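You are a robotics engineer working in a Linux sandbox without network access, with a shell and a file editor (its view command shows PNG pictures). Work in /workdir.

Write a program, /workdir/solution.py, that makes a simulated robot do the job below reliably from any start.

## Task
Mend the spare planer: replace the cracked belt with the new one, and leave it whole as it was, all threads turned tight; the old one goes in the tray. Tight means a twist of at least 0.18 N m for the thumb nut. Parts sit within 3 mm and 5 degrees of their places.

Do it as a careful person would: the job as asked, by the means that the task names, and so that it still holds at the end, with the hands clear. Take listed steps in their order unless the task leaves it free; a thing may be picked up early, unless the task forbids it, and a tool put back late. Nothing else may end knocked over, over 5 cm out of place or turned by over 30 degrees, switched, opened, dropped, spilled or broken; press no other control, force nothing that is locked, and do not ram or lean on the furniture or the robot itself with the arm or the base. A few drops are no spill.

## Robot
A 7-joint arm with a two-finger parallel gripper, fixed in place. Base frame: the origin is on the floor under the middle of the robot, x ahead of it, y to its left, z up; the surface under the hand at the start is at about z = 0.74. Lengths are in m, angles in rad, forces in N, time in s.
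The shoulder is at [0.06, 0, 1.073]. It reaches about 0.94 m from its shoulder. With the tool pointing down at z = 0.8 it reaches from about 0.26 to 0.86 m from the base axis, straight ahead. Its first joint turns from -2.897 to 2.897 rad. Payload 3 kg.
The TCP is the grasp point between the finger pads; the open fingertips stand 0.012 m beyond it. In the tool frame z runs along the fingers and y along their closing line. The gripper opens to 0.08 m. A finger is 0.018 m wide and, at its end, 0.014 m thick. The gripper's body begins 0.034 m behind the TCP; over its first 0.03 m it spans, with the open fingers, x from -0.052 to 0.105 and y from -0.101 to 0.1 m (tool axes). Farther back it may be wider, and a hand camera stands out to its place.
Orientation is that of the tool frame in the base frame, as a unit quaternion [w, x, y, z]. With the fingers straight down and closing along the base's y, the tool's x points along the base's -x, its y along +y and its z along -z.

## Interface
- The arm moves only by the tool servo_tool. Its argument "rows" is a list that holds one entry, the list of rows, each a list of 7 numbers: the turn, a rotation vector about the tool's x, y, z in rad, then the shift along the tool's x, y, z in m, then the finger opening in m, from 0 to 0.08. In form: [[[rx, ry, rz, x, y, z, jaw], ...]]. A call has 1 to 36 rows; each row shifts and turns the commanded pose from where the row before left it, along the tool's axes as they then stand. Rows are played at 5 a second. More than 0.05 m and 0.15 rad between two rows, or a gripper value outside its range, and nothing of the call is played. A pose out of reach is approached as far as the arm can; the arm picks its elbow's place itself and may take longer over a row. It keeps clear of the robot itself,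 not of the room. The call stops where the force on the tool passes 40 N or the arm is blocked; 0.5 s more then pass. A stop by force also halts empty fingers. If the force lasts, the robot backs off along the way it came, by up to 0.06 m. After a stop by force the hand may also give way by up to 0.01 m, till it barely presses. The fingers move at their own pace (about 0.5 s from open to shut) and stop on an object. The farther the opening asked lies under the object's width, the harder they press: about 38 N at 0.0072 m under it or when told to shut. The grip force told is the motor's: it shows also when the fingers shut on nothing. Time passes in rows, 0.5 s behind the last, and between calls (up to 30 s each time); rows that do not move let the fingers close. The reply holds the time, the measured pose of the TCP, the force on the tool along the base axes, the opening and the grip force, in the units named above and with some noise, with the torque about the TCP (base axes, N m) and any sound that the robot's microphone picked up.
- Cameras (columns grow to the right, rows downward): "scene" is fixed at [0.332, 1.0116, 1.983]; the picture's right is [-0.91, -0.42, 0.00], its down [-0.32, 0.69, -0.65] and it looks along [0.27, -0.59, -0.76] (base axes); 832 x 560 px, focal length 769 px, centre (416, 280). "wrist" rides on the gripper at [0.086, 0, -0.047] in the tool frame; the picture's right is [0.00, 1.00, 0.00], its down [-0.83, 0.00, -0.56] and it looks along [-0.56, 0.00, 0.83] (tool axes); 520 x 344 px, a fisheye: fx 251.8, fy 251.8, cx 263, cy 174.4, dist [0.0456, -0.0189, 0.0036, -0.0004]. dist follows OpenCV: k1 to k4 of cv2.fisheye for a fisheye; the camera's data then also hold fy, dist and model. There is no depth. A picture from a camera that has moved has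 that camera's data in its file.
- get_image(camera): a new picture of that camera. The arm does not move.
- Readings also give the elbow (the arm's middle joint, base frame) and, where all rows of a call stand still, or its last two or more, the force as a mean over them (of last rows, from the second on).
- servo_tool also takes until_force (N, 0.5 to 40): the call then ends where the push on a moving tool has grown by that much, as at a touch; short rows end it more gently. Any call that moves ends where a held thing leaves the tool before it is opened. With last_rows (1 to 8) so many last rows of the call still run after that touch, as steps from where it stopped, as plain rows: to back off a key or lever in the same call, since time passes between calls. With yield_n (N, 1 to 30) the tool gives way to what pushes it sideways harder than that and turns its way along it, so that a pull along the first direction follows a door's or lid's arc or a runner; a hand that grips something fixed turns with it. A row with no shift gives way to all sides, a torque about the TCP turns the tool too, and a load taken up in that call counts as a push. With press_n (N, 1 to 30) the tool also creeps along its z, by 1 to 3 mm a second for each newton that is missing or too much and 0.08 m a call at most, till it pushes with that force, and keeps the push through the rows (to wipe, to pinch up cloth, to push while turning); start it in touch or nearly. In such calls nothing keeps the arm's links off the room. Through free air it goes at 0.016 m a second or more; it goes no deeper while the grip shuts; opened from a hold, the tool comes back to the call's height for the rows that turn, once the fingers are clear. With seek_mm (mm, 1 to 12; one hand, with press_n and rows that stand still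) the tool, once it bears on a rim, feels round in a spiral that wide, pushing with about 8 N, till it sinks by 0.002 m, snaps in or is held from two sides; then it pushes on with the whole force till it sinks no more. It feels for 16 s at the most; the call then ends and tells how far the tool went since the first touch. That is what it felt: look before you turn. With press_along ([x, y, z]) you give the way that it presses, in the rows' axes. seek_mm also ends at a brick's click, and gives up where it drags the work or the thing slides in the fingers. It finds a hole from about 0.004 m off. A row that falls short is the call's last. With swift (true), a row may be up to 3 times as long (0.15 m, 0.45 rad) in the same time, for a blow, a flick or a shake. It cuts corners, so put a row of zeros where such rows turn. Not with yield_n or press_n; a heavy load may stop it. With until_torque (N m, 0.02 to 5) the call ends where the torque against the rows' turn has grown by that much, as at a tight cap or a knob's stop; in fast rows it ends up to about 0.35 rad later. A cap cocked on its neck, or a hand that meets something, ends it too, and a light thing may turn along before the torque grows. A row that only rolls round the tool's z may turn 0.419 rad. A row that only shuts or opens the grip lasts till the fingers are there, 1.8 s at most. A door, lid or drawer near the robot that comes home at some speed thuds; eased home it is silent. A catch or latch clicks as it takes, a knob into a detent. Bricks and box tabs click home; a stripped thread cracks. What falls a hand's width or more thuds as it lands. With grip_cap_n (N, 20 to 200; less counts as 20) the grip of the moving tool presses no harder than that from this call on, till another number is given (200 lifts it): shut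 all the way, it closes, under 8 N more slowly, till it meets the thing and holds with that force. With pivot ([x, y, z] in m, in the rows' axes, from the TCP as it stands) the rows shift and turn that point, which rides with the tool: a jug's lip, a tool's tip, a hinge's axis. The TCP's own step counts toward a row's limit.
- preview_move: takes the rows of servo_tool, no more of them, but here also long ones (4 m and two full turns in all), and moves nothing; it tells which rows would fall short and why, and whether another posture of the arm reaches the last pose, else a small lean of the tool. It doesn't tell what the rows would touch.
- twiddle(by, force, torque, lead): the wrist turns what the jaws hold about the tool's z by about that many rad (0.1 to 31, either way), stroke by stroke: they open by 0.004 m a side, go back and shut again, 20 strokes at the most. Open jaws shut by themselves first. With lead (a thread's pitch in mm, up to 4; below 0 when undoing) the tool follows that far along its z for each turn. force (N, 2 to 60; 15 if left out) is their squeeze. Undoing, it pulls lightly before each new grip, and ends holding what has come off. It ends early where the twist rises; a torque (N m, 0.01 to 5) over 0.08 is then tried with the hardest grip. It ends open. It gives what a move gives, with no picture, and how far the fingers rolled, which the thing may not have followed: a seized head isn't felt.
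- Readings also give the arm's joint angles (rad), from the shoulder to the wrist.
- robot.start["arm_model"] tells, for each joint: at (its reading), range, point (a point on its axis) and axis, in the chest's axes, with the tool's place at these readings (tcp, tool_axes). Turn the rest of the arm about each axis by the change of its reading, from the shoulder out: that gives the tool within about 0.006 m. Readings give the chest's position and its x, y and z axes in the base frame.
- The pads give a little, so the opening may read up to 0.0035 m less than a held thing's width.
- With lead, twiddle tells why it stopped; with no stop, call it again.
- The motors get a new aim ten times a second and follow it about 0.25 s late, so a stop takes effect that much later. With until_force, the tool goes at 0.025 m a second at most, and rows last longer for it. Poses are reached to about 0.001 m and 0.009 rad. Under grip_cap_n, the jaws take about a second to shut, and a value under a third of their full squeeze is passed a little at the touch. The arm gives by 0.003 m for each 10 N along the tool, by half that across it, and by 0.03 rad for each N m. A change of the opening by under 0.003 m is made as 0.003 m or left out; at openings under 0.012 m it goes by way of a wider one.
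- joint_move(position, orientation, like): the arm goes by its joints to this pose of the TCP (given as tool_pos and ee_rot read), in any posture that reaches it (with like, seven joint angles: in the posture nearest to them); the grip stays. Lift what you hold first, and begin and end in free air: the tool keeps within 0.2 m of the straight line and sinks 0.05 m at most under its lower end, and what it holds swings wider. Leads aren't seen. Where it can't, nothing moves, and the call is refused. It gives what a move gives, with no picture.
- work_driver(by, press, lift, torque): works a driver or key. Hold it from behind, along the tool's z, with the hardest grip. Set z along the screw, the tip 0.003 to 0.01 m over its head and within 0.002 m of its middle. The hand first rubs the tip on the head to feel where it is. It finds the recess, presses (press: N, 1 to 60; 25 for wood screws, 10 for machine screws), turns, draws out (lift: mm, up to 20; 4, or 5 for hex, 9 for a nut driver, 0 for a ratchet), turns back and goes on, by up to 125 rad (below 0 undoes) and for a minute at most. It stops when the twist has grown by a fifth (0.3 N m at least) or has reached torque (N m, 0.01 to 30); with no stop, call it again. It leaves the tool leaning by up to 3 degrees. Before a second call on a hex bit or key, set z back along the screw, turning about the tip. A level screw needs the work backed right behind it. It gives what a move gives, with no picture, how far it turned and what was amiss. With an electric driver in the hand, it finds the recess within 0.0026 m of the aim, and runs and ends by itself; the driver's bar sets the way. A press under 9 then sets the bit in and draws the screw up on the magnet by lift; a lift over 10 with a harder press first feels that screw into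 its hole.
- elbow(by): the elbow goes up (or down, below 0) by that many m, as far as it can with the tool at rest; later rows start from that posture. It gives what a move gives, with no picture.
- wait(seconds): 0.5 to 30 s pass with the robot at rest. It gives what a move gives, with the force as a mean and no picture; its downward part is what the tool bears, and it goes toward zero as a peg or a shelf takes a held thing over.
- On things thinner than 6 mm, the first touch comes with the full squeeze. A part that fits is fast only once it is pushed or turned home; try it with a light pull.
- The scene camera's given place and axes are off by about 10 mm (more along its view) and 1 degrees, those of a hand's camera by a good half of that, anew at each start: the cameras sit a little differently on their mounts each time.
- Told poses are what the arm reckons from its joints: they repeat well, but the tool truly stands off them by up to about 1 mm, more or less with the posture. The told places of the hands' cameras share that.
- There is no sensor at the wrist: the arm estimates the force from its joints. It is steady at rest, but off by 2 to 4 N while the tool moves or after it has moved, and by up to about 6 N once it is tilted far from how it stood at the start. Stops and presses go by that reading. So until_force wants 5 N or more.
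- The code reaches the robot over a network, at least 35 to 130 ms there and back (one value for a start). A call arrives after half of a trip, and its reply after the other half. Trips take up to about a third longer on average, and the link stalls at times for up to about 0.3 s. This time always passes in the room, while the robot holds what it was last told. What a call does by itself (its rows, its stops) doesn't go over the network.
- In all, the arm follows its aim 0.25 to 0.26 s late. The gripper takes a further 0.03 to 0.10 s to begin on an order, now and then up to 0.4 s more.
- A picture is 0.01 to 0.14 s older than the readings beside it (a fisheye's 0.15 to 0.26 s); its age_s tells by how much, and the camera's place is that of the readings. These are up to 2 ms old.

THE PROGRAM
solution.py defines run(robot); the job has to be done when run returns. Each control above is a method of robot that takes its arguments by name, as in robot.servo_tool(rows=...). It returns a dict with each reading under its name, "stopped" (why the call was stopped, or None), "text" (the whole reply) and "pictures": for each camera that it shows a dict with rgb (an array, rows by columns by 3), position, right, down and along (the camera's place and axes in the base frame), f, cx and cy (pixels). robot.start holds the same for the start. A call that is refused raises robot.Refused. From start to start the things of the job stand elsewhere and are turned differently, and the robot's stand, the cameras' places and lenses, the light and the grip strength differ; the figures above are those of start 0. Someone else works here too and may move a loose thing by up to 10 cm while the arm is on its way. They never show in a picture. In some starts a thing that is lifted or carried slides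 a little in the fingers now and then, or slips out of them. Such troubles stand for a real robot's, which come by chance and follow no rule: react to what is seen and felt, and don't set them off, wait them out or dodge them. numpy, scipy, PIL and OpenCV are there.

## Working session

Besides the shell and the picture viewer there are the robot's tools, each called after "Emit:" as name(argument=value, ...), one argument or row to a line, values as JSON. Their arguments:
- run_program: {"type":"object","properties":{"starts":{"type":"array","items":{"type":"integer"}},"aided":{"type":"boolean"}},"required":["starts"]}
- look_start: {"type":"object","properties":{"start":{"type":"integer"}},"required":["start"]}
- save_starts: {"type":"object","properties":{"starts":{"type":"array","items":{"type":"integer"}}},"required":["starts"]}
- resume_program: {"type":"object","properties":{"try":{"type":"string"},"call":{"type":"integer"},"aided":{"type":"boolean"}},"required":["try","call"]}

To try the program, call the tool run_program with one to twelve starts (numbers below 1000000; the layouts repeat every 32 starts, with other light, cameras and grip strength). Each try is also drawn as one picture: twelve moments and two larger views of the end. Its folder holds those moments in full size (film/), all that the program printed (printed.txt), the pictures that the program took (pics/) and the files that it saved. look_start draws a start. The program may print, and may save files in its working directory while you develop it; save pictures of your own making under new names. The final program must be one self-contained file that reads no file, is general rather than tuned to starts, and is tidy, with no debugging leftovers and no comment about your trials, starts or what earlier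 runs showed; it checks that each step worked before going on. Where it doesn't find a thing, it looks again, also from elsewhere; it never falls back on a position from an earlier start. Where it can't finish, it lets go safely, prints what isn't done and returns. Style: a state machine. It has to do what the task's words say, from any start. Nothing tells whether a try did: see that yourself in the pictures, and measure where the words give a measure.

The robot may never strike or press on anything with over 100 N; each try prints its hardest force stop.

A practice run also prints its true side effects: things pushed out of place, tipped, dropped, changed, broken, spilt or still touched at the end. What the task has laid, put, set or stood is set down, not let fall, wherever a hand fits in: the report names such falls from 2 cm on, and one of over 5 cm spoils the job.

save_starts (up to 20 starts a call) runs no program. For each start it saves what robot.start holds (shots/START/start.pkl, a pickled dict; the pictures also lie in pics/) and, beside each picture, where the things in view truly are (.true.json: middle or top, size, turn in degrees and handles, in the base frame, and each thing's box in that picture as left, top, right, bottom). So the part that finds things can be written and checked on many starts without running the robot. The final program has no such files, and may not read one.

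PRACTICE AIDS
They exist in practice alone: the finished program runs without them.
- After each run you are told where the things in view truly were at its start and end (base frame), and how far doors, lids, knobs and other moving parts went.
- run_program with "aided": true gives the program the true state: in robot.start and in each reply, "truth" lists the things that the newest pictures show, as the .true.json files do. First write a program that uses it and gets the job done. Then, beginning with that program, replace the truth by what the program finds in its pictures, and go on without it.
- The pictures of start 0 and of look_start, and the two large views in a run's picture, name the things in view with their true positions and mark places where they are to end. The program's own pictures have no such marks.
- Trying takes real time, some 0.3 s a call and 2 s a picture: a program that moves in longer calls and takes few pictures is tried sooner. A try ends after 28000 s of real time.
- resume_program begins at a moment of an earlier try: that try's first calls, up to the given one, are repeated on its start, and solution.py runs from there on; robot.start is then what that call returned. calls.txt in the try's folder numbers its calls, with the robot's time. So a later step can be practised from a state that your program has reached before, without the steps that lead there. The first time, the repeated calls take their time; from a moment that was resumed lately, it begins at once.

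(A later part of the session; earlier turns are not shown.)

```bash
cd /workdir && ls && wc -l src/*.py && cat build.sh lg.sh
```

```text
build.sh
dev
lg.sh
mm.py
mont.py
pics
runs
shots
solution.py
src
start0
sv.py
tab.py
v
  131 src/a_head.py
  327 src/b_vision.py
  107 src/c_find.py
  217 src/d_arm.py
  103 src/e_parts.py
  608 src/f_job.py
 1493 total
#!/bin/bash
# build.sh [dev]
cd /workdir; if [ "$1" = dev ]; then cat src/*.py dev/z_debug.py > solution.py; else cat src/*.py > solution.py; fi; python3 -c "import ast;ast.parse(open('solution.py').read())" && wc -l solution.py
#!/bin/bash
# lg.sh run : high-level log
grep -E '^(=|>|!|Trace|  File|[A-Za-z]*Error)|stopped|preview|sound|heard' runs/$1/log.txt | cut -c1-${2:-200}
```

```bash
cd /workdir && cat src/a_head.py src/b_vision.py
```

```text
"""Replace the drive belt of the spare planer.

A state machine takes off the thumb nut and the belt cover, lays the cracked belt in the
scrap tray, fits the new belt, and puts cover and nut back.  All places come from the
pictures: outlines of the parts are fitted to the edges that the hand camera sees.

Frames are 4x4 matrices.  A part's frame has its origin in its underside, on the axis of
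the stud; x runs from the large pulley to the small one and z points up.
"""
from collections import Counter
from enum import Enum
from itertools import product

import cv2
import numpy as np
from scipy.spatial.transform import Rotation

# Heights in the base frame.
TABLE_Z = 0.740
TRAY_FLOOR_Z = 0.744
PLATE_Z = 0.896                 # the plate on which the cover sits

# The belt drive, with heights over the plate.
HALF_SPAN = 0.0406              # from the stud to either pulley
BELT_SEAT = 0.005
PULLEY_TOP = 0.020
NUT_SEAT = 0.025
STUD_TOP = 0.037
BELT_WALL = 0.003
DRIVE_SKEW = np.radians(104)    # of the pulleys' line against the short side of the cradle

TRAY_SIZE = (0.18, 0.13, 0.03)
CARD_SIZE = (0.42, 0.297)       # the instruction card that stands on the table
CARD_LEAN = np.radians(60)

X, Y, Z = np.eye(3)


# ------------------------------------------------------------------------------ geometry

def frame(at=(0, 0, 0), yaw=0.0, turn=None):
    """A frame at a place, turned about z by yaw or by the given rotation matrix."""
    c, s = np.cos(yaw), np.sin(yaw)
    T = np.eye(4)
    T[:3, :3] = [[c, -s, 0], [s, c, 0], [0, 0, 1]] if turn is None else turn
    T[:3, 3] = at
    return T


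def twist(step):
    """The frame of a shift (step[:3]) and a rotation vector (step[3:])."""
    return frame(step[:3], turn=Rotation.from_rotvec(step[3:6]).as_matrix())


def untwist(T):
    return np.r_[T[:3, 3], Rotation.from_matrix(T[:3, :3]).as_rotvec()]


def inverse(T):
    return frame(-T[:3, :3].T @ T[:3, 3], turn=T[:3, :3].T)


def place(T, points):
    return np.asarray(points, float) @ T[:3, :3].T + T[:3, 3]


def shifted(T, by):
    return frame(by) @ T


def lifted(T, z):
    """The frame T brought to the height z."""
    return shifted(T, (z - T[2, 3]) * Z)


def yaw_of(T):
    return np.arctan2(T[1, 0], T[0, 0])


def tilt_of(T):
    return np.arccos(np.clip(T[2, 2], -1, 1))


def wrap(angle):
    return (angle + np.pi) % (2 * np.pi) - np.pi


def unit(v):
    return v / (np.linalg.norm(v, axis=-1, keepdims=True) + 1e-12)


def heading(yaw):
    return np.array([np.cos(yaw), np.sin(yaw), 0.0])


def loop(large, small, half_span, spacing):
    """Points and outward normals of the outline round two circles, anticlockwise."""
    knee = np.arccos((large - small) / (2 * half_span)) if half_span else np.pi / 2
    points, normals = [], []
    for centre, radius, first, last, onward in ((half_span, small, -knee, knee, large),
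                                                (-half_span, large, knee, 2 * np.pi - knee, small)):
        count = max(3, round(radius * (last - first) / spacing))
        for angle in first + (last - first) * (np.arange(count) + 0.5) / count:
            points.append(centre * X + radius * heading(angle))
            normals.append(heading(angle))
        a, b = centre * X + radius * heading(last), -centre * X + onward * heading(last)
        count = round(np.linalg.norm(b - a) / spacing) if half_span else 0
        for k in range(count):
            points.append(a + (b - a) * (k + 0.5) / count)
            normals.append(heading(last))
    return np.array(points), np.array(normals)


def circle(radius, spacing=0.002, at=0.0):
    points, normals = loop(radius, radius, 0, spacing)
    return points + at * X, normals


def oval(large, spacing=0.003):
    """An outline that follows both pulleys, with this radius round the large one."""
    return loop(large, large - 0.006, HALF_SPAN, spacing)


def oblong(length, width, spacing):
    """Points and outward normals along the sides of a rectangle."""
    points, normals = [], []
    for normal, depth, side in ((X, length, width), (Y, width, length), (-X, length, width), (-Y, width, length)):
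        for along in np.linspace(-0.45, 0.45, round(side / spacing)):
            points.append(normal * depth / 2 + np.cross(Z, normal) * along * side)
            normals.append(normal)
    return np.array(points), np.array(normals)


# ------------------------------------------------------------------------------ pictures

def ramp(value, low, high):
    return np.clip((value - low) / (high - low), 0, 1)


class View:
    """A picture with its camera.  `mount` corrects the camera's told place."""

    def __init__(self, picture, mount=None, tool=None, opening=0.0):
        axes = np.array([picture['right'], picture['down'], picture['along']], float).T
        left, _, right = np.linalg.svd(axes)
        self.told = frame(picture['position'], turn=left @ right)
        self.mount = np.eye(4) if mount is None else mount
        self.tool, self.opening = tool, opening
        self.focal = np.array([picture['f'], picture.get('fy', picture['f'])])
        self.centre = np.array([picture['cx'], picture['cy']]) - 0.5
        self.dist = picture.get('dist')
        self.rgb = cv2.GaussianBlur(np.asarray(picture['rgb'], np.float32), (0, 0), 0.6)
        self.maps = {}

    @property
    def camera(self):
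        return self.told @ self.mount

    @property
    def eye(self):
        return self.camera[:3, 3]

    def pixels(self, seen):
        """Pixels of points that are given in the camera's frame."""
        if self.dist is None:
            return seen[..., :2] / np.maximum(seen[..., 2:], 1e-6) * self.focal + self.centre
        radius = np.hypot(seen[..., 0], seen[..., 1]) + 1e-12
        angle = np.minimum(np.arctan2(radius, seen[..., 2]), 1.8)
        bent = angle * np.polyval([*self.dist[::-1], 1.0], angle ** 2)
        return seen[..., :2] * (bent / radius)[..., None] * self.focal + self.centre

    def project(self, points):
        return self.pixels(place(inverse(self.camera), points))

    def read(self, image, pixels):
        """Values of an image at a two-dimensional array of pixels; 0 outside."""
        pixels = pixels.astype(np.float32)
        return cv2.remap(image, pixels[..., 0], pixels[..., 1], cv2.INTER_LINEAR)

    def map(self, name):
        """How much each pixel looks like a material, from 0 to 1."""
        if name not in self.maps:
            self.maps[name] = getattr(self, '_' + name)().astype(np.float32)
        return self.maps[name]

    def _balanced(self):
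        """The picture with colour cast and exposure judged by the brown of the table."""
        r, g, b = self.rgb[::4, ::4].reshape(-1, 3).T + 1.0
        brown = (r > 1.03 * g) & (r < 1.35 * g) & (b > 0.86 * g) & (b < 1.15 * g) & (g > 45)
        if brown.mean() < 0.03:
            return self.rgb
        seen = np.median(np.c_[r, g, b][brown], axis=0)
        return self.rgb * np.clip(np.array([108.0, 94.0, 92.0]) / seen, 0.6, 1.6)

    def _tints(self):
        """Per pixel: red over green, green over blue, and brightness."""
        r, g, b = np.moveaxis(self.map('balanced'), 2, 0)
        return np.dstack([(r - g) / (r + g + 16), (g - b) / (g + b + 16), np.maximum(np.maximum(r, g), b)])

    def _yellow(self):
        red, yellow, _ = np.moveaxis(self.map('tints'), 2, 0)
        return ramp(yellow - 0.8 * np.abs(red - 0.04), 0.04, 0.22)

    def _brass(self):
        red, yellow, bright = np.moveaxis(self.map('tints'), 2, 0)
        glare = 0.1 * ramp(bright, 150, 240)
        return ramp(yellow + glare - 0.9 * np.maximum(np.abs(red - 0.04) - 0.04, 0), 0.09, 0.22)

    def _teal(self):
        red, yellow, _ = np.moveaxis(self.map('tints'), 2, 0)
        return ramp(-red - np.abs(yellow + 0.06), 0.03, 0.25)

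    def _black(self):
        red, yellow, bright = np.moveaxis(self.map('tints'), 2, 0)
        neutral = ramp(np.hypot(red + 0.005, 0.5 * (yellow + 0.025)), 0.075, 0.025)
        return neutral * ramp(bright, 170, 70)

    def _dark(self):
        return ramp(np.log(self.map('tints')[..., 2] + 10), np.log(170), np.log(30))

    def _grey(self):
        red, yellow, _ = np.moveaxis(self.map('tints'), 2, 0)
        return ramp(np.abs(red + 0.005), 0.06, 0.025) * ramp(yellow, 0.16, 0.1)

    def _white(self):
        return self.map('grey') * ramp(self.map('tints')[..., 2], 60, 105)

    def _table(self):
        red, yellow, bright = np.moveaxis(self.map('tints'), 2, 0)
        return ramp(np.abs(red - 0.06), 0.055, 0.04) * ramp(np.abs(yellow - 0.01), 0.08, 0.06) * (bright > 30)

    def _housing(self):
        red, yellow, _ = np.moveaxis(self.map('tints'), 2, 0)
        return ramp(-red - np.abs(yellow + 0.06), 0.12, 0.3)

    def _clear(self):
        """1 where the lens shows the room, 0 outside its circle and on the robot's hand."""
        rows, columns = self.rgb.shape[:2]
        clear = self.map('lens').copy()
        if self.tool is not None:
            for side in (-1, 1):
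                for outline in FINGER:
                    corners = [[x, side * (self.opening / 2 + y), z] for x, y, z in outline]
                    hull = cv2.convexHull(self.project(place(self.tool, corners)).round().astype(np.int32))
                    cv2.fillConvexPoly(clear, hull, 0.0)
            clear[rows - 24:] = 0
        return cv2.erode(clear, np.ones((5, 5), np.uint8))

    def _lens(self):
        rows, columns = self.rgb.shape[:2]
        lens = np.zeros((rows, columns))
        lens[3:-3, 3:-3] = 1
        if self.dist is not None:
            v, u = np.mgrid[:rows, :columns]
            lens *= np.hypot(u - self.centre[0], v - self.centre[1]) < 1.02 * self.focal[0]
        return lens


# Pad and shank of a finger as convex bodies; y counts outward from the pad's face.
FINGER = [[(x, y, z) for x in (-0.011, 0.011) for y in (-0.001, 0.017) for z in (0.013, -0.012)],
          [(x, y, z) for x in (-0.012, 0.012) for y, z in ((0, -0.008), (0.02, -0.002), (0.045, -0.034), (0.01, -0.034))]]


# ------------------------------------------------------------------------------ outlines

class Rim:
    """The wall of a prism, or a flat outline; a material with a minus lies outside it."""

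    def __init__(self, outline, low, high, material=None, inner=False):
        self.points, self.normals = outline[0], -outline[1] if inner else outline[1]
        self.outline = self.points[:, :2].astype(np.float32)
        self.low, self.high, self.material, self.inner = low, high, material, inner

    def edges(self, eye):
        """Points, tangents and outward directions of the edges that show from the eye."""
        facing = ((eye - self.points) * self.normals).sum(1) > 0
        found = []
        for z, up, other in ((self.high, 1, self.low), (self.low, -1, self.high)):
            cap = up * (eye[2] - z) > 0
            shows = np.full(len(facing), cap) if self.low == self.high else facing != cap
            points = self.points + z * Z
            if self.inner and not cap and up * (eye[2] - other) < 0:
                mouth = points + (eye - points) * (other - z) / (eye[2] - z)
                shows &= [cv2.pointPolygonTest(self.outline, tuple(p[:2]), True) > 0.001 for p in mouth]
            outward = self.normals + up * Z * (self.low != self.high)
            found.append(np.c_[points, np.cross(Z, self.normals), outward][shows])
        return np.vstack(found)


class Sheet:
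    """The four edges of a rectangle that leans back from its foot."""

    def __init__(self, width, height, lean, material):
        points, normals = oblong(height, width, 0.01)
        slope = twist([0, 0, 0, 0, -lean, 0])
        self.lines = np.c_[place(slope, points + height / 2 * X), place(slope, np.cross(Z, normals)),
                           place(slope, normals)]
        self.material = material

    def edges(self, eye):
        return self.lines


class Shape:
    """A rigid thing as a set of rims; `hiders` are upright cylinders (x, radius, low, high) on it."""

    def __init__(self, *rims, hiders=()):
        self.rims, self.hiders = rims, hiders

    def edges(self, eye):
        for rim in self.rims:
            edges = rim.edges(eye)
            for at, radius, low, high in self.hiders:
                for z in np.linspace(low, high, 4):
                    share = (z - edges[:, 2]) / (eye[2] - edges[:, 2])
                    passing = edges[:, :3] + (eye - edges[:, :3]) * share[:, None]
                    hidden = np.hypot(passing[:, 0] - at, passing[:, 1]) < radius
                    edges = edges[~(hidden & (edges[:, 2] < low) & (share < 1))]
            if len(edges):
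                yield rim, edges


def belt_shape(material):
    return Shape(Rim(oval(0.0206), 0, 0.012, material), Rim(oval(0.0176), 0, 0.012, material, inner=True))


COVER_RIM = Rim(oval(0.02635), 0, 0.0244, 'black')
COVER = Shape(COVER_RIM)
NUT = Shape(Rim(circle(0.0127, 0.0015), 0.004, 0.015, 'brass'), Rim(circle(0.003, 0.001), 0.015, 0.015, 'dark'))
NEW_BELT = belt_shape('yellow')
OLD_BELT = belt_shape('dark')
CLOSED_DRIVE = Shape(COVER_RIM, Rim(circle(0.0128), 0.04, 0.04), hiders=[(0, 0.0145, 0.026, 0.04)])
OPEN_DRIVE = Shape(Rim(oval(0.0263), -0.0005, -0.0005, '-teal'),
                   Rim(circle(0.0145, at=-HALF_SPAN), 0.0202, 0.0202),
                   Rim(circle(0.0085, at=HALF_SPAN), 0.0202, 0.0202),
                   Rim(circle(0.0048, at=-HALF_SPAN), 0.0207, 0.0207),
                   Rim(circle(0.0048, at=HALF_SPAN), 0.0207, 0.0207),
                   hiders=[(-HALF_SPAN, 0.018, 0.002, 0.018), (HALF_SPAN, 0.012, 0.002, 0.018),
                           (0, 0.004, 0.021, STUD_TOP)])
TRAY = Shape(Rim(oblong(*TRAY_SIZE[:2], 0.008), 0, TRAY_SIZE[2], 'grey'))
CARD = Shape(Sheet(*CARD_SIZE, CARD_LEAN, 'white'))


# ------------------------------------------------------------------------------ fitting

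def match_edges(view, shape, pose, reach, mask='clear'):
    """Look for the shape's edges within `reach` pixels of where the pose puts them.

    Gives rows of: point on the shape (3), normal in the picture (2), pixel found (2), weight.
    """
    seen = inverse(view.camera) @ pose
    steps = np.arange(-reach - 3, reach + 3.01, 0.5)
    rows = [np.zeros((0, 8))]
    for rim, edges in shape.edges(inverse(seen)[:3, 3]):
        points = edges[:, :3]
        pixel = view.pixels(place(seen, points))
        along = unit(view.pixels(place(seen, points + 1e-4 * edges[:, 3:6])) - pixel)
        outward = view.pixels(place(seen, points + 1e-4 * edges[:, 6:9])) - pixel
        normal = np.c_[along[:, 1], -along[:, 0]]
        normal *= np.sign((normal * outward).sum(1))[:, None]
        line = pixel[:, None] + steps[None, :, None] * normal[:, None]
        colour = sum(view.read(view.rgb, line + k * along[:, None]) for k in (-1.2, 0, 1.2)) / 3
        slope = np.linalg.norm(colour[:, 7:-5] - colour[:, 5:-7], axis=2)
        level = np.linalg.norm(colour[:, 6:-6], axis=2) + 40
        contrast = slope / level
        merit = np.sqrt(contrast)
        if rim.material:
            like = view.read(view.map(rim.material.lstrip('-')), line)
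            drop = (like[:, 2:-10] - like[:, 10:-2]) * (-1 if rim.material[0] == '-' else 1)
            merit = merit * (0.05 + ramp(drop, 0, 0.4))
        offsets = steps[6:-6]
        best = np.argmax(merit * np.exp(-0.5 * (offsets / (reach + 0.5)) ** 2), axis=1)
        index = np.arange(len(best))
        for _ in range(2):
            best = np.clip(best, 1, len(offsets) - 2)
            best = best - 1 + np.argmax([slope[index, best + k] for k in (-1, 0, 1)], axis=0)
        inside = (best > 0) & (best < len(offsets) - 1)
        best = np.clip(best, 1, len(offsets) - 2)
        before, peak, after = (slope[index, best + k] for k in (-1, 0, 1))
        offset = offsets[best] + 0.25 * np.clip((before - after) / (before - 2 * peak + after - 1e-9), -1, 1)
        weight = ramp(merit[index, best], 0.04, 0.2) * inside
        usable = view.read(view.map(mask), pixel[:, None])[:, 0] > 0.99
        rows.append(np.c_[points, normal, pixel + offset[:, None] * normal, weight][usable])
    return np.vstack(rows)


def misfit(view, camera, pose, matches):
    """Distances in pixels between the matched edges and the shape at the pose."""
    pixel = view.pixels(place(inverse(camera) @ pose, matches[:, :3]))
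    return ((pixel - matches[:, 5:7]) * matches[:, 3:5]).sum(1)


def solve(residuals, weights, spread, tolerance):
    """Robust Gauss-Newton from zero; `spread` is how far each unknown is expected to go."""
    free = np.flatnonzero(spread)
    x = np.zeros(len(spread))
    base = residuals(x)
    slopes = np.array([(residuals(np.eye(len(x))[k] * 1e-5) - base) / 1e-5 for k in free]).T
    scale = np.asarray(spread, float)[free]
    for _ in range(6):
        w = weights / (1 + ((base + slopes @ x[free]) / tolerance) ** 2) ** 2
        normal = slopes.T @ (slopes * w[:, None]) + np.diag(1 / scale ** 2)
        x[free] = -np.linalg.solve(normal, slopes.T @ (w * base))
    return x


FLAT = (0.01, 0.01, 0, 0, 0, 0.1)       # a thing that lies on a known level
LEVEL = (0.01, 0.01, 0.005, 0, 0, 0.1)
LOOSE = (0.01, 0.01, 0.01, 0.1, 0.1, 0.1)


def support(views, shape, pose, mask='clear'):
    """The share of the shape's visible edges that the pictures bear out."""
    hits, count = 0.0, 0
    for view in views:
        matches = match_edges(view, shape, pose, 2.5, mask)
        hits += (matches[:, 7] * (np.abs(misfit(view, view.camera, pose, matches)) < 1.2)).sum()
        count += len(matches)
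    return hits / max(count, 20 * len(views))


def fit(views, shape, pose, spread=FLAT, reaches=(8, 5, 3, 2, 2), mask='clear', about=None):
    """Move the shape onto the edges in the pictures; gives its pose and the support.

    The spread counts along the shape's own axes, or along those of the frame `about`.
    """
    def moved(step):
        return pose @ twist(step) if about is None else about @ twist(step) @ inverse(about) @ pose

    for reach in reaches:
        matches = [match_edges(view, shape, pose, reach, mask) for view in views]
        if sum(map(len, matches)) < 8:
            return pose, 0.0
        step = solve(lambda x: np.concatenate([misfit(view, view.camera, moved(x), m)
                                               for view, m in zip(views, matches)]),
                     np.concatenate([m[:, 7] for m in matches]), spread, 0.5 * reach)
        pose = moved(step)
    return pose, support(views, shape, pose, mask)


def fit_around(views, shape, pose, nudges, spread=FLAT, reaches=(8, 5, 3, 2, 2), mask='clear'):
    """The best of several fits that begin at the pose changed by each nudge."""
    fits = [fit(views, shape, pose @ twist(np.array(nudge, float)), spread, reaches, mask) for nudge in nudges]
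    return max(fits, key=lambda found: found[1])


def calibrate(views, shape, pose, mount, reaches):
    """Fit the camera's mount and the pose of a level shape to views from several sides."""
    for reach in reaches:
        matches = [match_edges(view, shape, pose, reach) for view in views]
        step = solve(lambda x: np.concatenate([misfit(view, view.camera @ twist(x[6:]), pose @ twist(x[:6]), m)
                                               for view, m in zip(views, matches)]),
                     np.concatenate([m[:, 7] for m in matches]),
                     FLAT + (0.004,) * 3 + (0.012,) * 3, max(0.5 * reach, 1.2))
        pose, mount = pose @ twist(step[:6]), mount @ twist(step[6:])
        for view in views:
            view.mount = mount
    return pose, mount
```

```bash
cd /workdir && cat src/c_find.py src/d_arm.py src/e_parts.py
```

```text
# ------------------------------------------------------------------------------ searching

def plan_view(view, name, centre, z, half, cell):
    """A material's map on a square of the level z, seen from above, and the cells' places."""
    steps = np.arange(-half, half + cell / 2, cell)
    x, y = np.meshgrid(centre[0] + steps, centre[1] + steps)
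    points = np.dstack([x, y, np.full_like(x, z)])
    return view.read(view.map(name) * view.map('clear'), view.project(points)), points


def peaks(score, count, apart):
    """Rows and columns of the highest few places of a score."""
    score = score.copy()
    for _ in range(count):
        row, column = np.unravel_index(score.argmax(), score.shape)
        yield row, column
        cv2.circle(score, (int(column), int(row)), apart, -9.0, -1)


def rectangle(x0, x1, y0, y1):
    return np.array([[x0, y0, 0], [x1, y0, 0], [x1, y1, 0], [x0, y1, 0]], float)


class Pattern:
    """How a thing looks from above: a figure of its material on a ground of something else.

    Figure and ground are lists of (outline, 1 to add it or 0 to cut it out), at the height `level`.
    """

    def __init__(self, shape, material, level, figure, ground, cell, yaws, least, flips=(0,)):
        self.shape, self.material, self.level, self.cell = shape, material, level, cell
        self.figure, self.ground, self.least = figure, ground, least
        self.yaws, self.flips = np.radians(yaws), np.radians(flips)
        self.size = max(np.linalg.norm(outline, axis=1).max() for outline, _ in figure + ground)

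    def kernel(self, yaw):
        half = int(self.size / self.cell) + 2
        layers = []
        for outlines in (self.figure, self.ground):
            layer = np.zeros((2 * half + 1,) * 2, np.uint8)
            for outline, value in outlines:
                corners = place(frame(yaw=yaw), outline)[:, :2] / self.cell + half
                cv2.fillPoly(layer, [(corners * 16).round().astype(np.int32)], 255 * value, cv2.LINE_8, 4)
            layers.append(layer.astype(np.float32) / layer.sum())
        return layers[0] - layers[1]

    def search(self, view, centre, z, radius, yaw=0.0, count=3, spread=FLAT):
        """Sightings (merit, pose, support) of the thing standing on the level z, best first."""
        image, points = plan_view(view, self.material, centre, z + self.level, radius + self.size, self.cell)
        scores = np.array([cv2.filter2D(image, -1, self.kernel(yaw + turn), borderType=cv2.BORDER_CONSTANT)
                           for turn in self.yaws])
        best = scores.max(0) * (np.linalg.norm(points[..., :2] - centre[:2], axis=2) < radius)
        sightings = []
        for row, column in peaks(best, count, round(0.02 / self.cell)):
            if best[row, column] < self.least:
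                break
            guess = frame([*points[row, column, :2], z], yaw + self.yaws[scores[:, row, column].argmax()])
            pose, backed = fit_around([view], self.shape, guess, [(0, 0, 0, 0, 0, flip) for flip in self.flips],
                                      spread, (7, 5, 3, 3, 2, 2))
            sightings.append((backed * np.sqrt(best[row, column]), pose, backed))
        return sorted(sightings, key=lambda sighting: -sighting[0])


def belt_pattern(shape, material, least):
    return Pattern(shape, material, 0.007, [(oval(0.0215)[0], 1), (oval(0.0165)[0], 0)],
                   [(oval(0.031)[0], 1), (oval(0.025)[0], 0), (oval(0.013)[0], 1)],
                   0.002, range(0, 360, 6), least, flips=(0, 180))


def cover_pattern(shape):
    return Pattern(shape, 'black', 0.016, [(oval(0.024)[0], 1)], [(oval(0.045)[0], 1), (oval(0.031)[0], 0)],
                   0.003, range(0, 360, 8), 0.2, flips=(0, 180))


NEW_BELT_PATTERN = belt_pattern(NEW_BELT, 'yellow', 0.2)
OLD_BELT_PATTERN = belt_pattern(OLD_BELT, 'dark', 0.08)
COVER_PATTERN = cover_pattern(COVER)
NUT_PATTERN = Pattern(NUT, 'brass', 0.010, [(circle(0.012)[0], 1)], [(circle(0.028)[0], 1), (circle(0.019)[0], 0)],
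                      0.0015, [0], 0.4)
TRAY_PATTERN = Pattern(TRAY, 'grey', 0.015, [(rectangle(-0.085, 0.085, -0.06, 0.06), 1)],
                       [(rectangle(-0.12, 0.12, -0.095, 0.095), 1), (rectangle(-0.097, 0.097, -0.072, 0.072), 0)],
                       0.004, range(-90, 90, 5), 0.4)
CARD_PATTERN = Pattern(CARD, 'white', 0.0, [(rectangle(0.002, 0.025, -0.2, 0.2), 1)],
                       [(rectangle(-0.03, 0.012, -0.26, 0.26), 1), (rectangle(-0.004, 0.02, -0.22, 0.22), 0)],
                       0.005, range(-45, 46, 3), 0.25)


def housing_places(view, count=2):
    """Where a picture shows large patches of the planer's colour within the arm's reach."""
    cell = 0.01
    image, points = plan_view(view, 'housing', (0, 0), PLATE_Z - 0.02, 1.05, cell)
    score = cv2.GaussianBlur(image, (0, 0), 0.05 / cell)
    score *= np.abs(np.hypot(points[..., 0], points[..., 1]) - 0.68) < 0.35
    return [(score[at], points[at]) for at in peaks(score, count, round(0.25 / cell)) if score[at] > 0.04]


def find_drive(view, centre):
    """The pose of the belt cover with the nut on it, and the support for it."""
    best = None, 0.0
    for _, nut, _ in NUT_PATTERN.search(view, centre, PLATE_Z + NUT_SEAT, 0.2, count=4):
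        turns = [(0, 0, 0, 0, 0, yaw) for yaw in np.radians(np.arange(0, 360, 10))]
        found = fit_around([view], CLOSED_DRIVE, lifted(nut, PLATE_Z), turns, FLAT, (7, 5, 3))
        found = fit([view], CLOSED_DRIVE, found[0], LEVEL, (5, 3, 3, 2))
        best = max(best, found, key=lambda pair: pair[1])
    return best


# ------------------------------------------------------------------------------ the arm

SHOULDER = np.array([0.06, 0.0, 1.073])
FULL_STRETCH = 0.708                        # from the shoulder to the wrist
MIDDLE_ROLL = np.radians(45)                # of the tool's yaw against the arm's azimuth
ROLL_PLAY = np.radians(150)
DOWN = frame(turn=np.diag([-1.0, 1.0, -1.0]))


class Trouble(Exception):
    """A step did not work out."""


class Slipped(Trouble):
    """The held part has left the fingers."""


def azimuth(point):
    return np.arctan2(point[1] - SHOULDER[1], point[0] - SHOULDER[0])


def pointing(at, yaw, lean=(0, 0)):
    """The tool with its fingers down, its camera behind the heading `yaw`, then leant about x and y."""
    return twist(np.r_[at, lean, 0]) @ frame(yaw=yaw) @ DOWN


def posture(tool):
    """The arguments of `pointing` in one row, with the yaw counted as the wrist has to roll."""
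    lean = unit(np.cross(-Z, tool[:3, 2])) * tilt_of(tool @ DOWN)
    yaw = yaw_of(twist(np.r_[0, 0, 0, -lean]) @ tool @ DOWN)
    middle = azimuth(tool[:3, 3]) + MIDDLE_ROLL
    return np.r_[tool[:3, 3], middle + wrap(yaw - middle), lean[:2]]


def between(start, goal, pace, turn):
    """Tool frames after the start up to the goal, at most `pace` and `turn` apart."""
    a, b = posture(start), posture(goal)
    count = int(max(np.linalg.norm(b[:3] - a[:3]) / pace, np.linalg.norm(b[3:] - a[3:]) / turn)) + 1
    return [pointing(p[:3], p[3], p[4:]) for p in np.linspace(a, b, count + 1)[1:]]


def wrist_of(tool):
    along = tool[:3, 2]
    flange = tool[:3, 3] - 0.207 * along
    out = flange - SHOULDER
    return flange - 0.088 * unit(out - along * (out @ along))


def stretch(tool):
    return np.linalg.norm(wrist_of(tool) - SHOULDER)


def reachable(tool):
    roll = posture(tool)[3] - azimuth(tool[:3, 3])
    return stretch(tool) < FULL_STRETCH and abs(roll - MIDDLE_ROLL) < ROLL_PLAY


def drawn_in(tool):
    """The tool frame, drawn toward the robot as far as the arm's length asks."""
    while stretch(tool) > FULL_STRETCH + 0.003:
        tool = shifted(tool, -0.003 * heading(azimuth(tool[:3, 3])))
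    return tool


def grid(x0, x1, y0, y1, z):
    return [(x, y, z) for x in np.linspace(x0, x1, int((x1 - x0) / 0.02) + 2)
            for y in np.linspace(y0, y1, int((y1 - y0) / 0.02) + 2)]


# The gripper's body, the stalk with the camera across it, and the flange over both.
PALM = np.vstack([grid(-0.036, 0.036, -0.101, 0.101, z) + grid(-0.052, 0.105, -0.03, 0.03, z) for z in (-0.034, -0.07)]
                 + [circle(0.085, 0.03)[0] - 0.11 * Z])


def body_points(tool):
    """Points on the underside of the gripper's body and of the wrist."""
    return np.vstack([place(tool, PALM), wrist_of(tool) - 0.06 * Z + circle(0.06, 0.04)[0]])


def finger_points(tool, opening):
    return place(tool, [(x, side * (opening / 2 + y), z) for x in (-0.009, 0.009) for side in (-1, 1)
                        for y, z in ((0, 0.012), (0.014, 0.012), (0.018, -0.005), (0.032, -0.022))])


class Arm:
    """Moves the tool and keeps the latest readings; `aim` is the pose that the motors are told."""

    def __init__(self, robot):
        self.robot = robot
        self.read(robot.start)
        self.aim = self.pose
        self.jaw = min(self.opening, 0.08)
        self.mount = np.eye(4)
        self.least_opening = None       # under this, what was held is gone

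    def read(self, reply):
        """Take in a reply; gives the reason for which the call was stopped, if any."""
        w, x, y, z = reply['ee_rot']
        self.pose = frame(reply['tool_pos'], turn=Rotation.from_quat([x, y, z, w]).as_matrix())
        self.opening = reply['opening']
        return reply['stopped'] or ''

    def settle(self, reply):
        """Take in the reply to a move and bring the aim in line with it."""
        stop = self.read(reply)
        gap = untwist(inverse(self.aim) @ self.pose)
        for part, jitter in ((gap[:3], 0.0008), (gap[3:], 0.009)):
            part *= 1.0 if stop else 0.3 + 0.7 * ramp(np.linalg.norm(part), jitter, 2.5 * jitter)
        self.aim = self.aim @ twist(gap)
        if self.least_opening is not None and self.opening < self.least_opening:
            self.least_opening = None
            raise Slipped('the part has slipped out of the fingers')
        return stop

    def rows(self, way):
        steps = [untwist(inverse(a) @ b) for a, b in zip([self.aim] + way, way)]
        return [[*map(float, step[3:]), *map(float, step[:3]), self.jaw] for step in steps]

    def follow(self, way, **options):
        """Go through closely spaced tool frames; gives the reason for a stop on the way."""
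        for first in range(0, len(way), 36):
            part = way[first:first + 36]
            reply = self.robot.servo_tool(rows=[self.rows(part)], **options)
            self.aim = part[-1]
            stop = self.settle(reply)
            if stop:
                return stop
        return ''

    def move(self, goal, pace=0.02, **options):
        return self.follow(between(self.aim, goal, pace, 0.12), **options)

    def rise(self, by, pace=0.01):
        if self.move(drawn_in(shifted(self.aim, by * Z)), pace):
            raise Trouble('the hand was held back as it rose')

    def feel_down(self, goal, force, pace=0.004):
        """Go to the goal or to a touch before it; gives the height that is left."""
        self.move(goal, pace, until_force=force)
        return self.pose[2, 3] - goal[2, 3]

    def feel_round(self, radius_mm):
        """Bear on what lies under the hand and feel in a spiral for the place where it sinks."""
        self.follow([self.aim] * 5, press_n=6, seek_mm=radius_mm)
        self.aim = self.pose

    def grip(self, opening, **options):
        self.jaw, self.least_opening = opening, None
        self.follow([self.aim], **options)

    def twiddle(self, **options):
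        reply = self.robot.twiddle(**options)
        stop = self.read(reply)
        self.aim, self.jaw = self.pose, self.opening
        return stop, reply['fingers rolled']

    def can_reach(self, goal):
        rows = self.rows(between(self.aim, goal, 0.2, 0.8))
        return 'would fall short' not in self.robot.preview_move(rows=[rows])['text']

    def look(self):
        """A picture of the hand camera, taken at rest."""
        self.settle(self.robot.wait(seconds=0.5))
        picture = self.robot.get_image(camera='wrist')['pictures']['wrist']
        return View(picture, self.mount, self.pose, self.opening)


# ------------------------------------------------------------------------------ the room

class Block:
    """An obstacle on the table: a rectangle in a frame, its top, and how steeply its front rises."""

    def __init__(self, pose, x0, x1, y0, y1, top, slope=1e3):
        self.seen_from, self.top, self.slope = inverse(pose), top, slope
        self.low, self.high = np.array([x0, y0]), np.array([x1, y1])

    def height(self, points, margin):
        flat = place(self.seen_from, points)[:, :2]
        inside = ((flat > self.low - margin) & (flat < self.high + margin)).all(1)
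        front = TABLE_Z + self.slope * (flat[:, 0] - self.low[0] + margin)
        return np.where(inside, np.minimum(self.top, front), TABLE_Z)


def ground(blocks, points, margin=0.0):
    """The height of whatever stands within the margin of each point."""
    return np.max([np.full(len(points), TABLE_Z)] + [block.height(points, margin) for block in blocks], axis=0)


def headroom(blocks, points, margin):
    return (points[:, 2] - ground(blocks, points, margin)).min()


def crowding(blocks, beside, tool, opening):
    """A cost for how near the hand comes to the blocks, and its fingers to those beside them."""
    for margin, cost in ((0.025, 0.0), (0.015, 0.3), (0.007, 1.3)):
        if (headroom(blocks, body_points(tool), margin) > 0.006
                and headroom(beside, finger_points(tool, opening), margin / 2) > -0.001):
            return cost
    return np.inf


def way_over(blocks, stations, opening, load):
    """Tool frames that lead by the stations well over the blocks, with the load's points in the hand."""
    start, goal = stations[0], stations[-1]
    way = [start] + [tool for a, b in zip(stations, stations[1:]) for tool in between(a, b, 0.02, 0.12)]
    heights = np.array([tool[2, 3] for tool in way])
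    room = [headroom(blocks, np.vstack([body_points(tool), finger_points(tool, opening), place(tool, load)]), 0.03)
            for tool in way]
    heights = np.maximum(heights, heights - room + 0.02)
    apart = np.abs(np.subtract.outer(np.arange(len(way)), np.arange(len(way))))
    heights = (heights - 0.025 * np.maximum(apart - 1, 0)).max(1)
    heights = np.minimum(np.maximum.accumulate(heights), np.maximum.accumulate(heights[::-1])[::-1])
    corners = [start] + [drawn_in(lifted(tool, z)) for tool, z in zip(way, heights)] + [goal]
    return [tool for a, b in zip(corners, corners[1:]) if not np.allclose(a, b, atol=1e-5)
            for tool in between(a, b, 0.035, 0.13)]


# ------------------------------------------------------------------------------ the parts

def resting(tool, points, level):
    """The tool frame, raised or lowered until the lowest of the points lies at the level."""
    return shifted(tool, (level - points[:, 2].min()) * Z)


class Hold:
    """A way to come at a part: the tool's frame on the part, with the fingertips `tips` over its underside.

    A hook does not shut on the part: one finger stands in it, to slide it along the table.
    """

    def __init__(self, cost, tool, tips, opening, hook=False):
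        self.cost, self.opening, self.hook = cost, opening, hook
        self.tool = resting(tool, finger_points(tool, opening), tips)


def pitched(at, yaw, pitch):
    return pointing(at, yaw) @ twist([0, 0, 0, 0, pitch, 0])


PITCHES = np.radians([0, -9, 9, -17, 17, -25, 25, -32, 32])
PINCH_AT = 0.018        # along the belt: the inner finger fits between the stud's boss and the small pulley


def holds_at(cost, at, yaw, tips, opening):
    """Holds at one spot of a part, upright or leaning along the pads."""
    return [Hold(cost + 1.5 * (pitch != 0) + 3 * abs(pitch), pitched(at, yaw, pitch), tips, opening)
            for pitch in PITCHES]


def belt_pinches():
    """Holds on the belt's wall, which leave the belt round."""
    taper = np.arcsin(0.003 / HALF_SPAN)
    return [hold for side in (-1, 1) for flip in (0, np.pi) for x in (PINCH_AT, 0.03, 0.0, -0.018, -0.034)
            for hold in holds_at(1.5 * (x != PINCH_AT) + 0.05 * flip, [x, side * (0.0161 - x * np.tan(taper)), 0],
                                 flip - side * taper, 0.0025, 0.014)]


def belt_hooks():
    """One finger of the wide open hand inside the belt, and the other outside."""
    def inside(points):
        along = np.clip(points[:, 0], -HALF_SPAN, HALF_SPAN)
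        return 0.0146 - 0.003 * along / HALF_SPAN - np.hypot(points[:, 0] - along, points[:, 1])

    finger = np.array([(x, y, z) for x in (-0.009, 0.009) for y in (0.04, 0.054) for z in (0.004, 0.012)])
    hooks = []
    for x, yaw, side, pitch in product((-0.038, -0.02, 0.0, 0.02), np.radians(range(0, 360, 15)), (-1, 1), PITCHES):
        near, far = finger * [1, side, 1], finger * [1, -side, 1]
        tool = pitched(x * X, yaw, pitch) @ frame(-near.mean(0))
        play = inside(place(tool, near)).min()
        if play > 0.002 and inside(place(tool, far)).max() < -0.008:
            hooks.append(Hold(0.6 + 2 * abs(pitch) + 0.001 / play, tool, 0.004, 0.08, hook=True))
    return hooks


class Part:
    """A loose part: how it looks, how it is held, and where it is known to be.

    `seat` is its height over the plate when fitted, `opening` that of the hand that lets go
    of it, `width` the range of the opening that holds it, `credible` the least support for a
    sighting, and `squeeze` the most that the fingers may press it with.
    """

    def __init__(self, name, pattern, outline, height, seat, opening, width, holds, credible, squeeze=200):
        self.name, self.pattern, self.shape = name, pattern, pattern.shape
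        self.points = np.vstack([outline, outline + height * Z])
        self.seat, self.opening, self.width, self.holds, self.credible = seat, opening, width, holds, credible
        self.squeeze = squeeze
        self.pose = None        # where it was last seen to lie
        self.lost = False       # it may have left that place
        self.fitted = False     # it sits on the drive
        self.grip = None        # its frame in the tool's, while it is held

    def block(self):
        low, high = self.points.min(0), self.points.max(0)
        return Block(self.pose, low[0], high[0], low[1], high[1], self.pose[2, 3] + high[2])


def belt(name, pattern, credible):
    return Part(name, pattern, oval(0.0206, 0.008)[0], 0.012, BELT_SEAT, 0.014, (0.0007, 0.009),
                belt_pinches() + belt_hooks(), credible)


def cover():
    holds = [hold for flip in (0, np.pi) for cost, x in ((0, -0.003), (0.6, 0.025), (0.6, -0.03))
             for hold in holds_at(cost, x * X, flip, 0.0115, 0.068)]
    return Part('belt cover', COVER_PATTERN, oval(0.0265, 0.01)[0], 0.025, 0.0, 0.066, (0.04, 0.055), holds, 0.45,
                squeeze=22)


def nut():
    holds = [hold for yaw in np.radians(range(0, 360, 30)) for hold in holds_at(0, 0 * X, yaw, 0.003, 0.045)]
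    return Part('thumb nut', NUT_PATTERN, circle(0.0128, 0.008)[0], 0.015, NUT_SEAT, 0.045, (0.02, 0.028), holds, 0.35)


def apart(a, b):
    """How far two frames lie from each other: distance and angle."""
    step = untwist(inverse(a) @ b)
    return np.linalg.norm(step[:3]), np.linalg.norm(step[3:])
```

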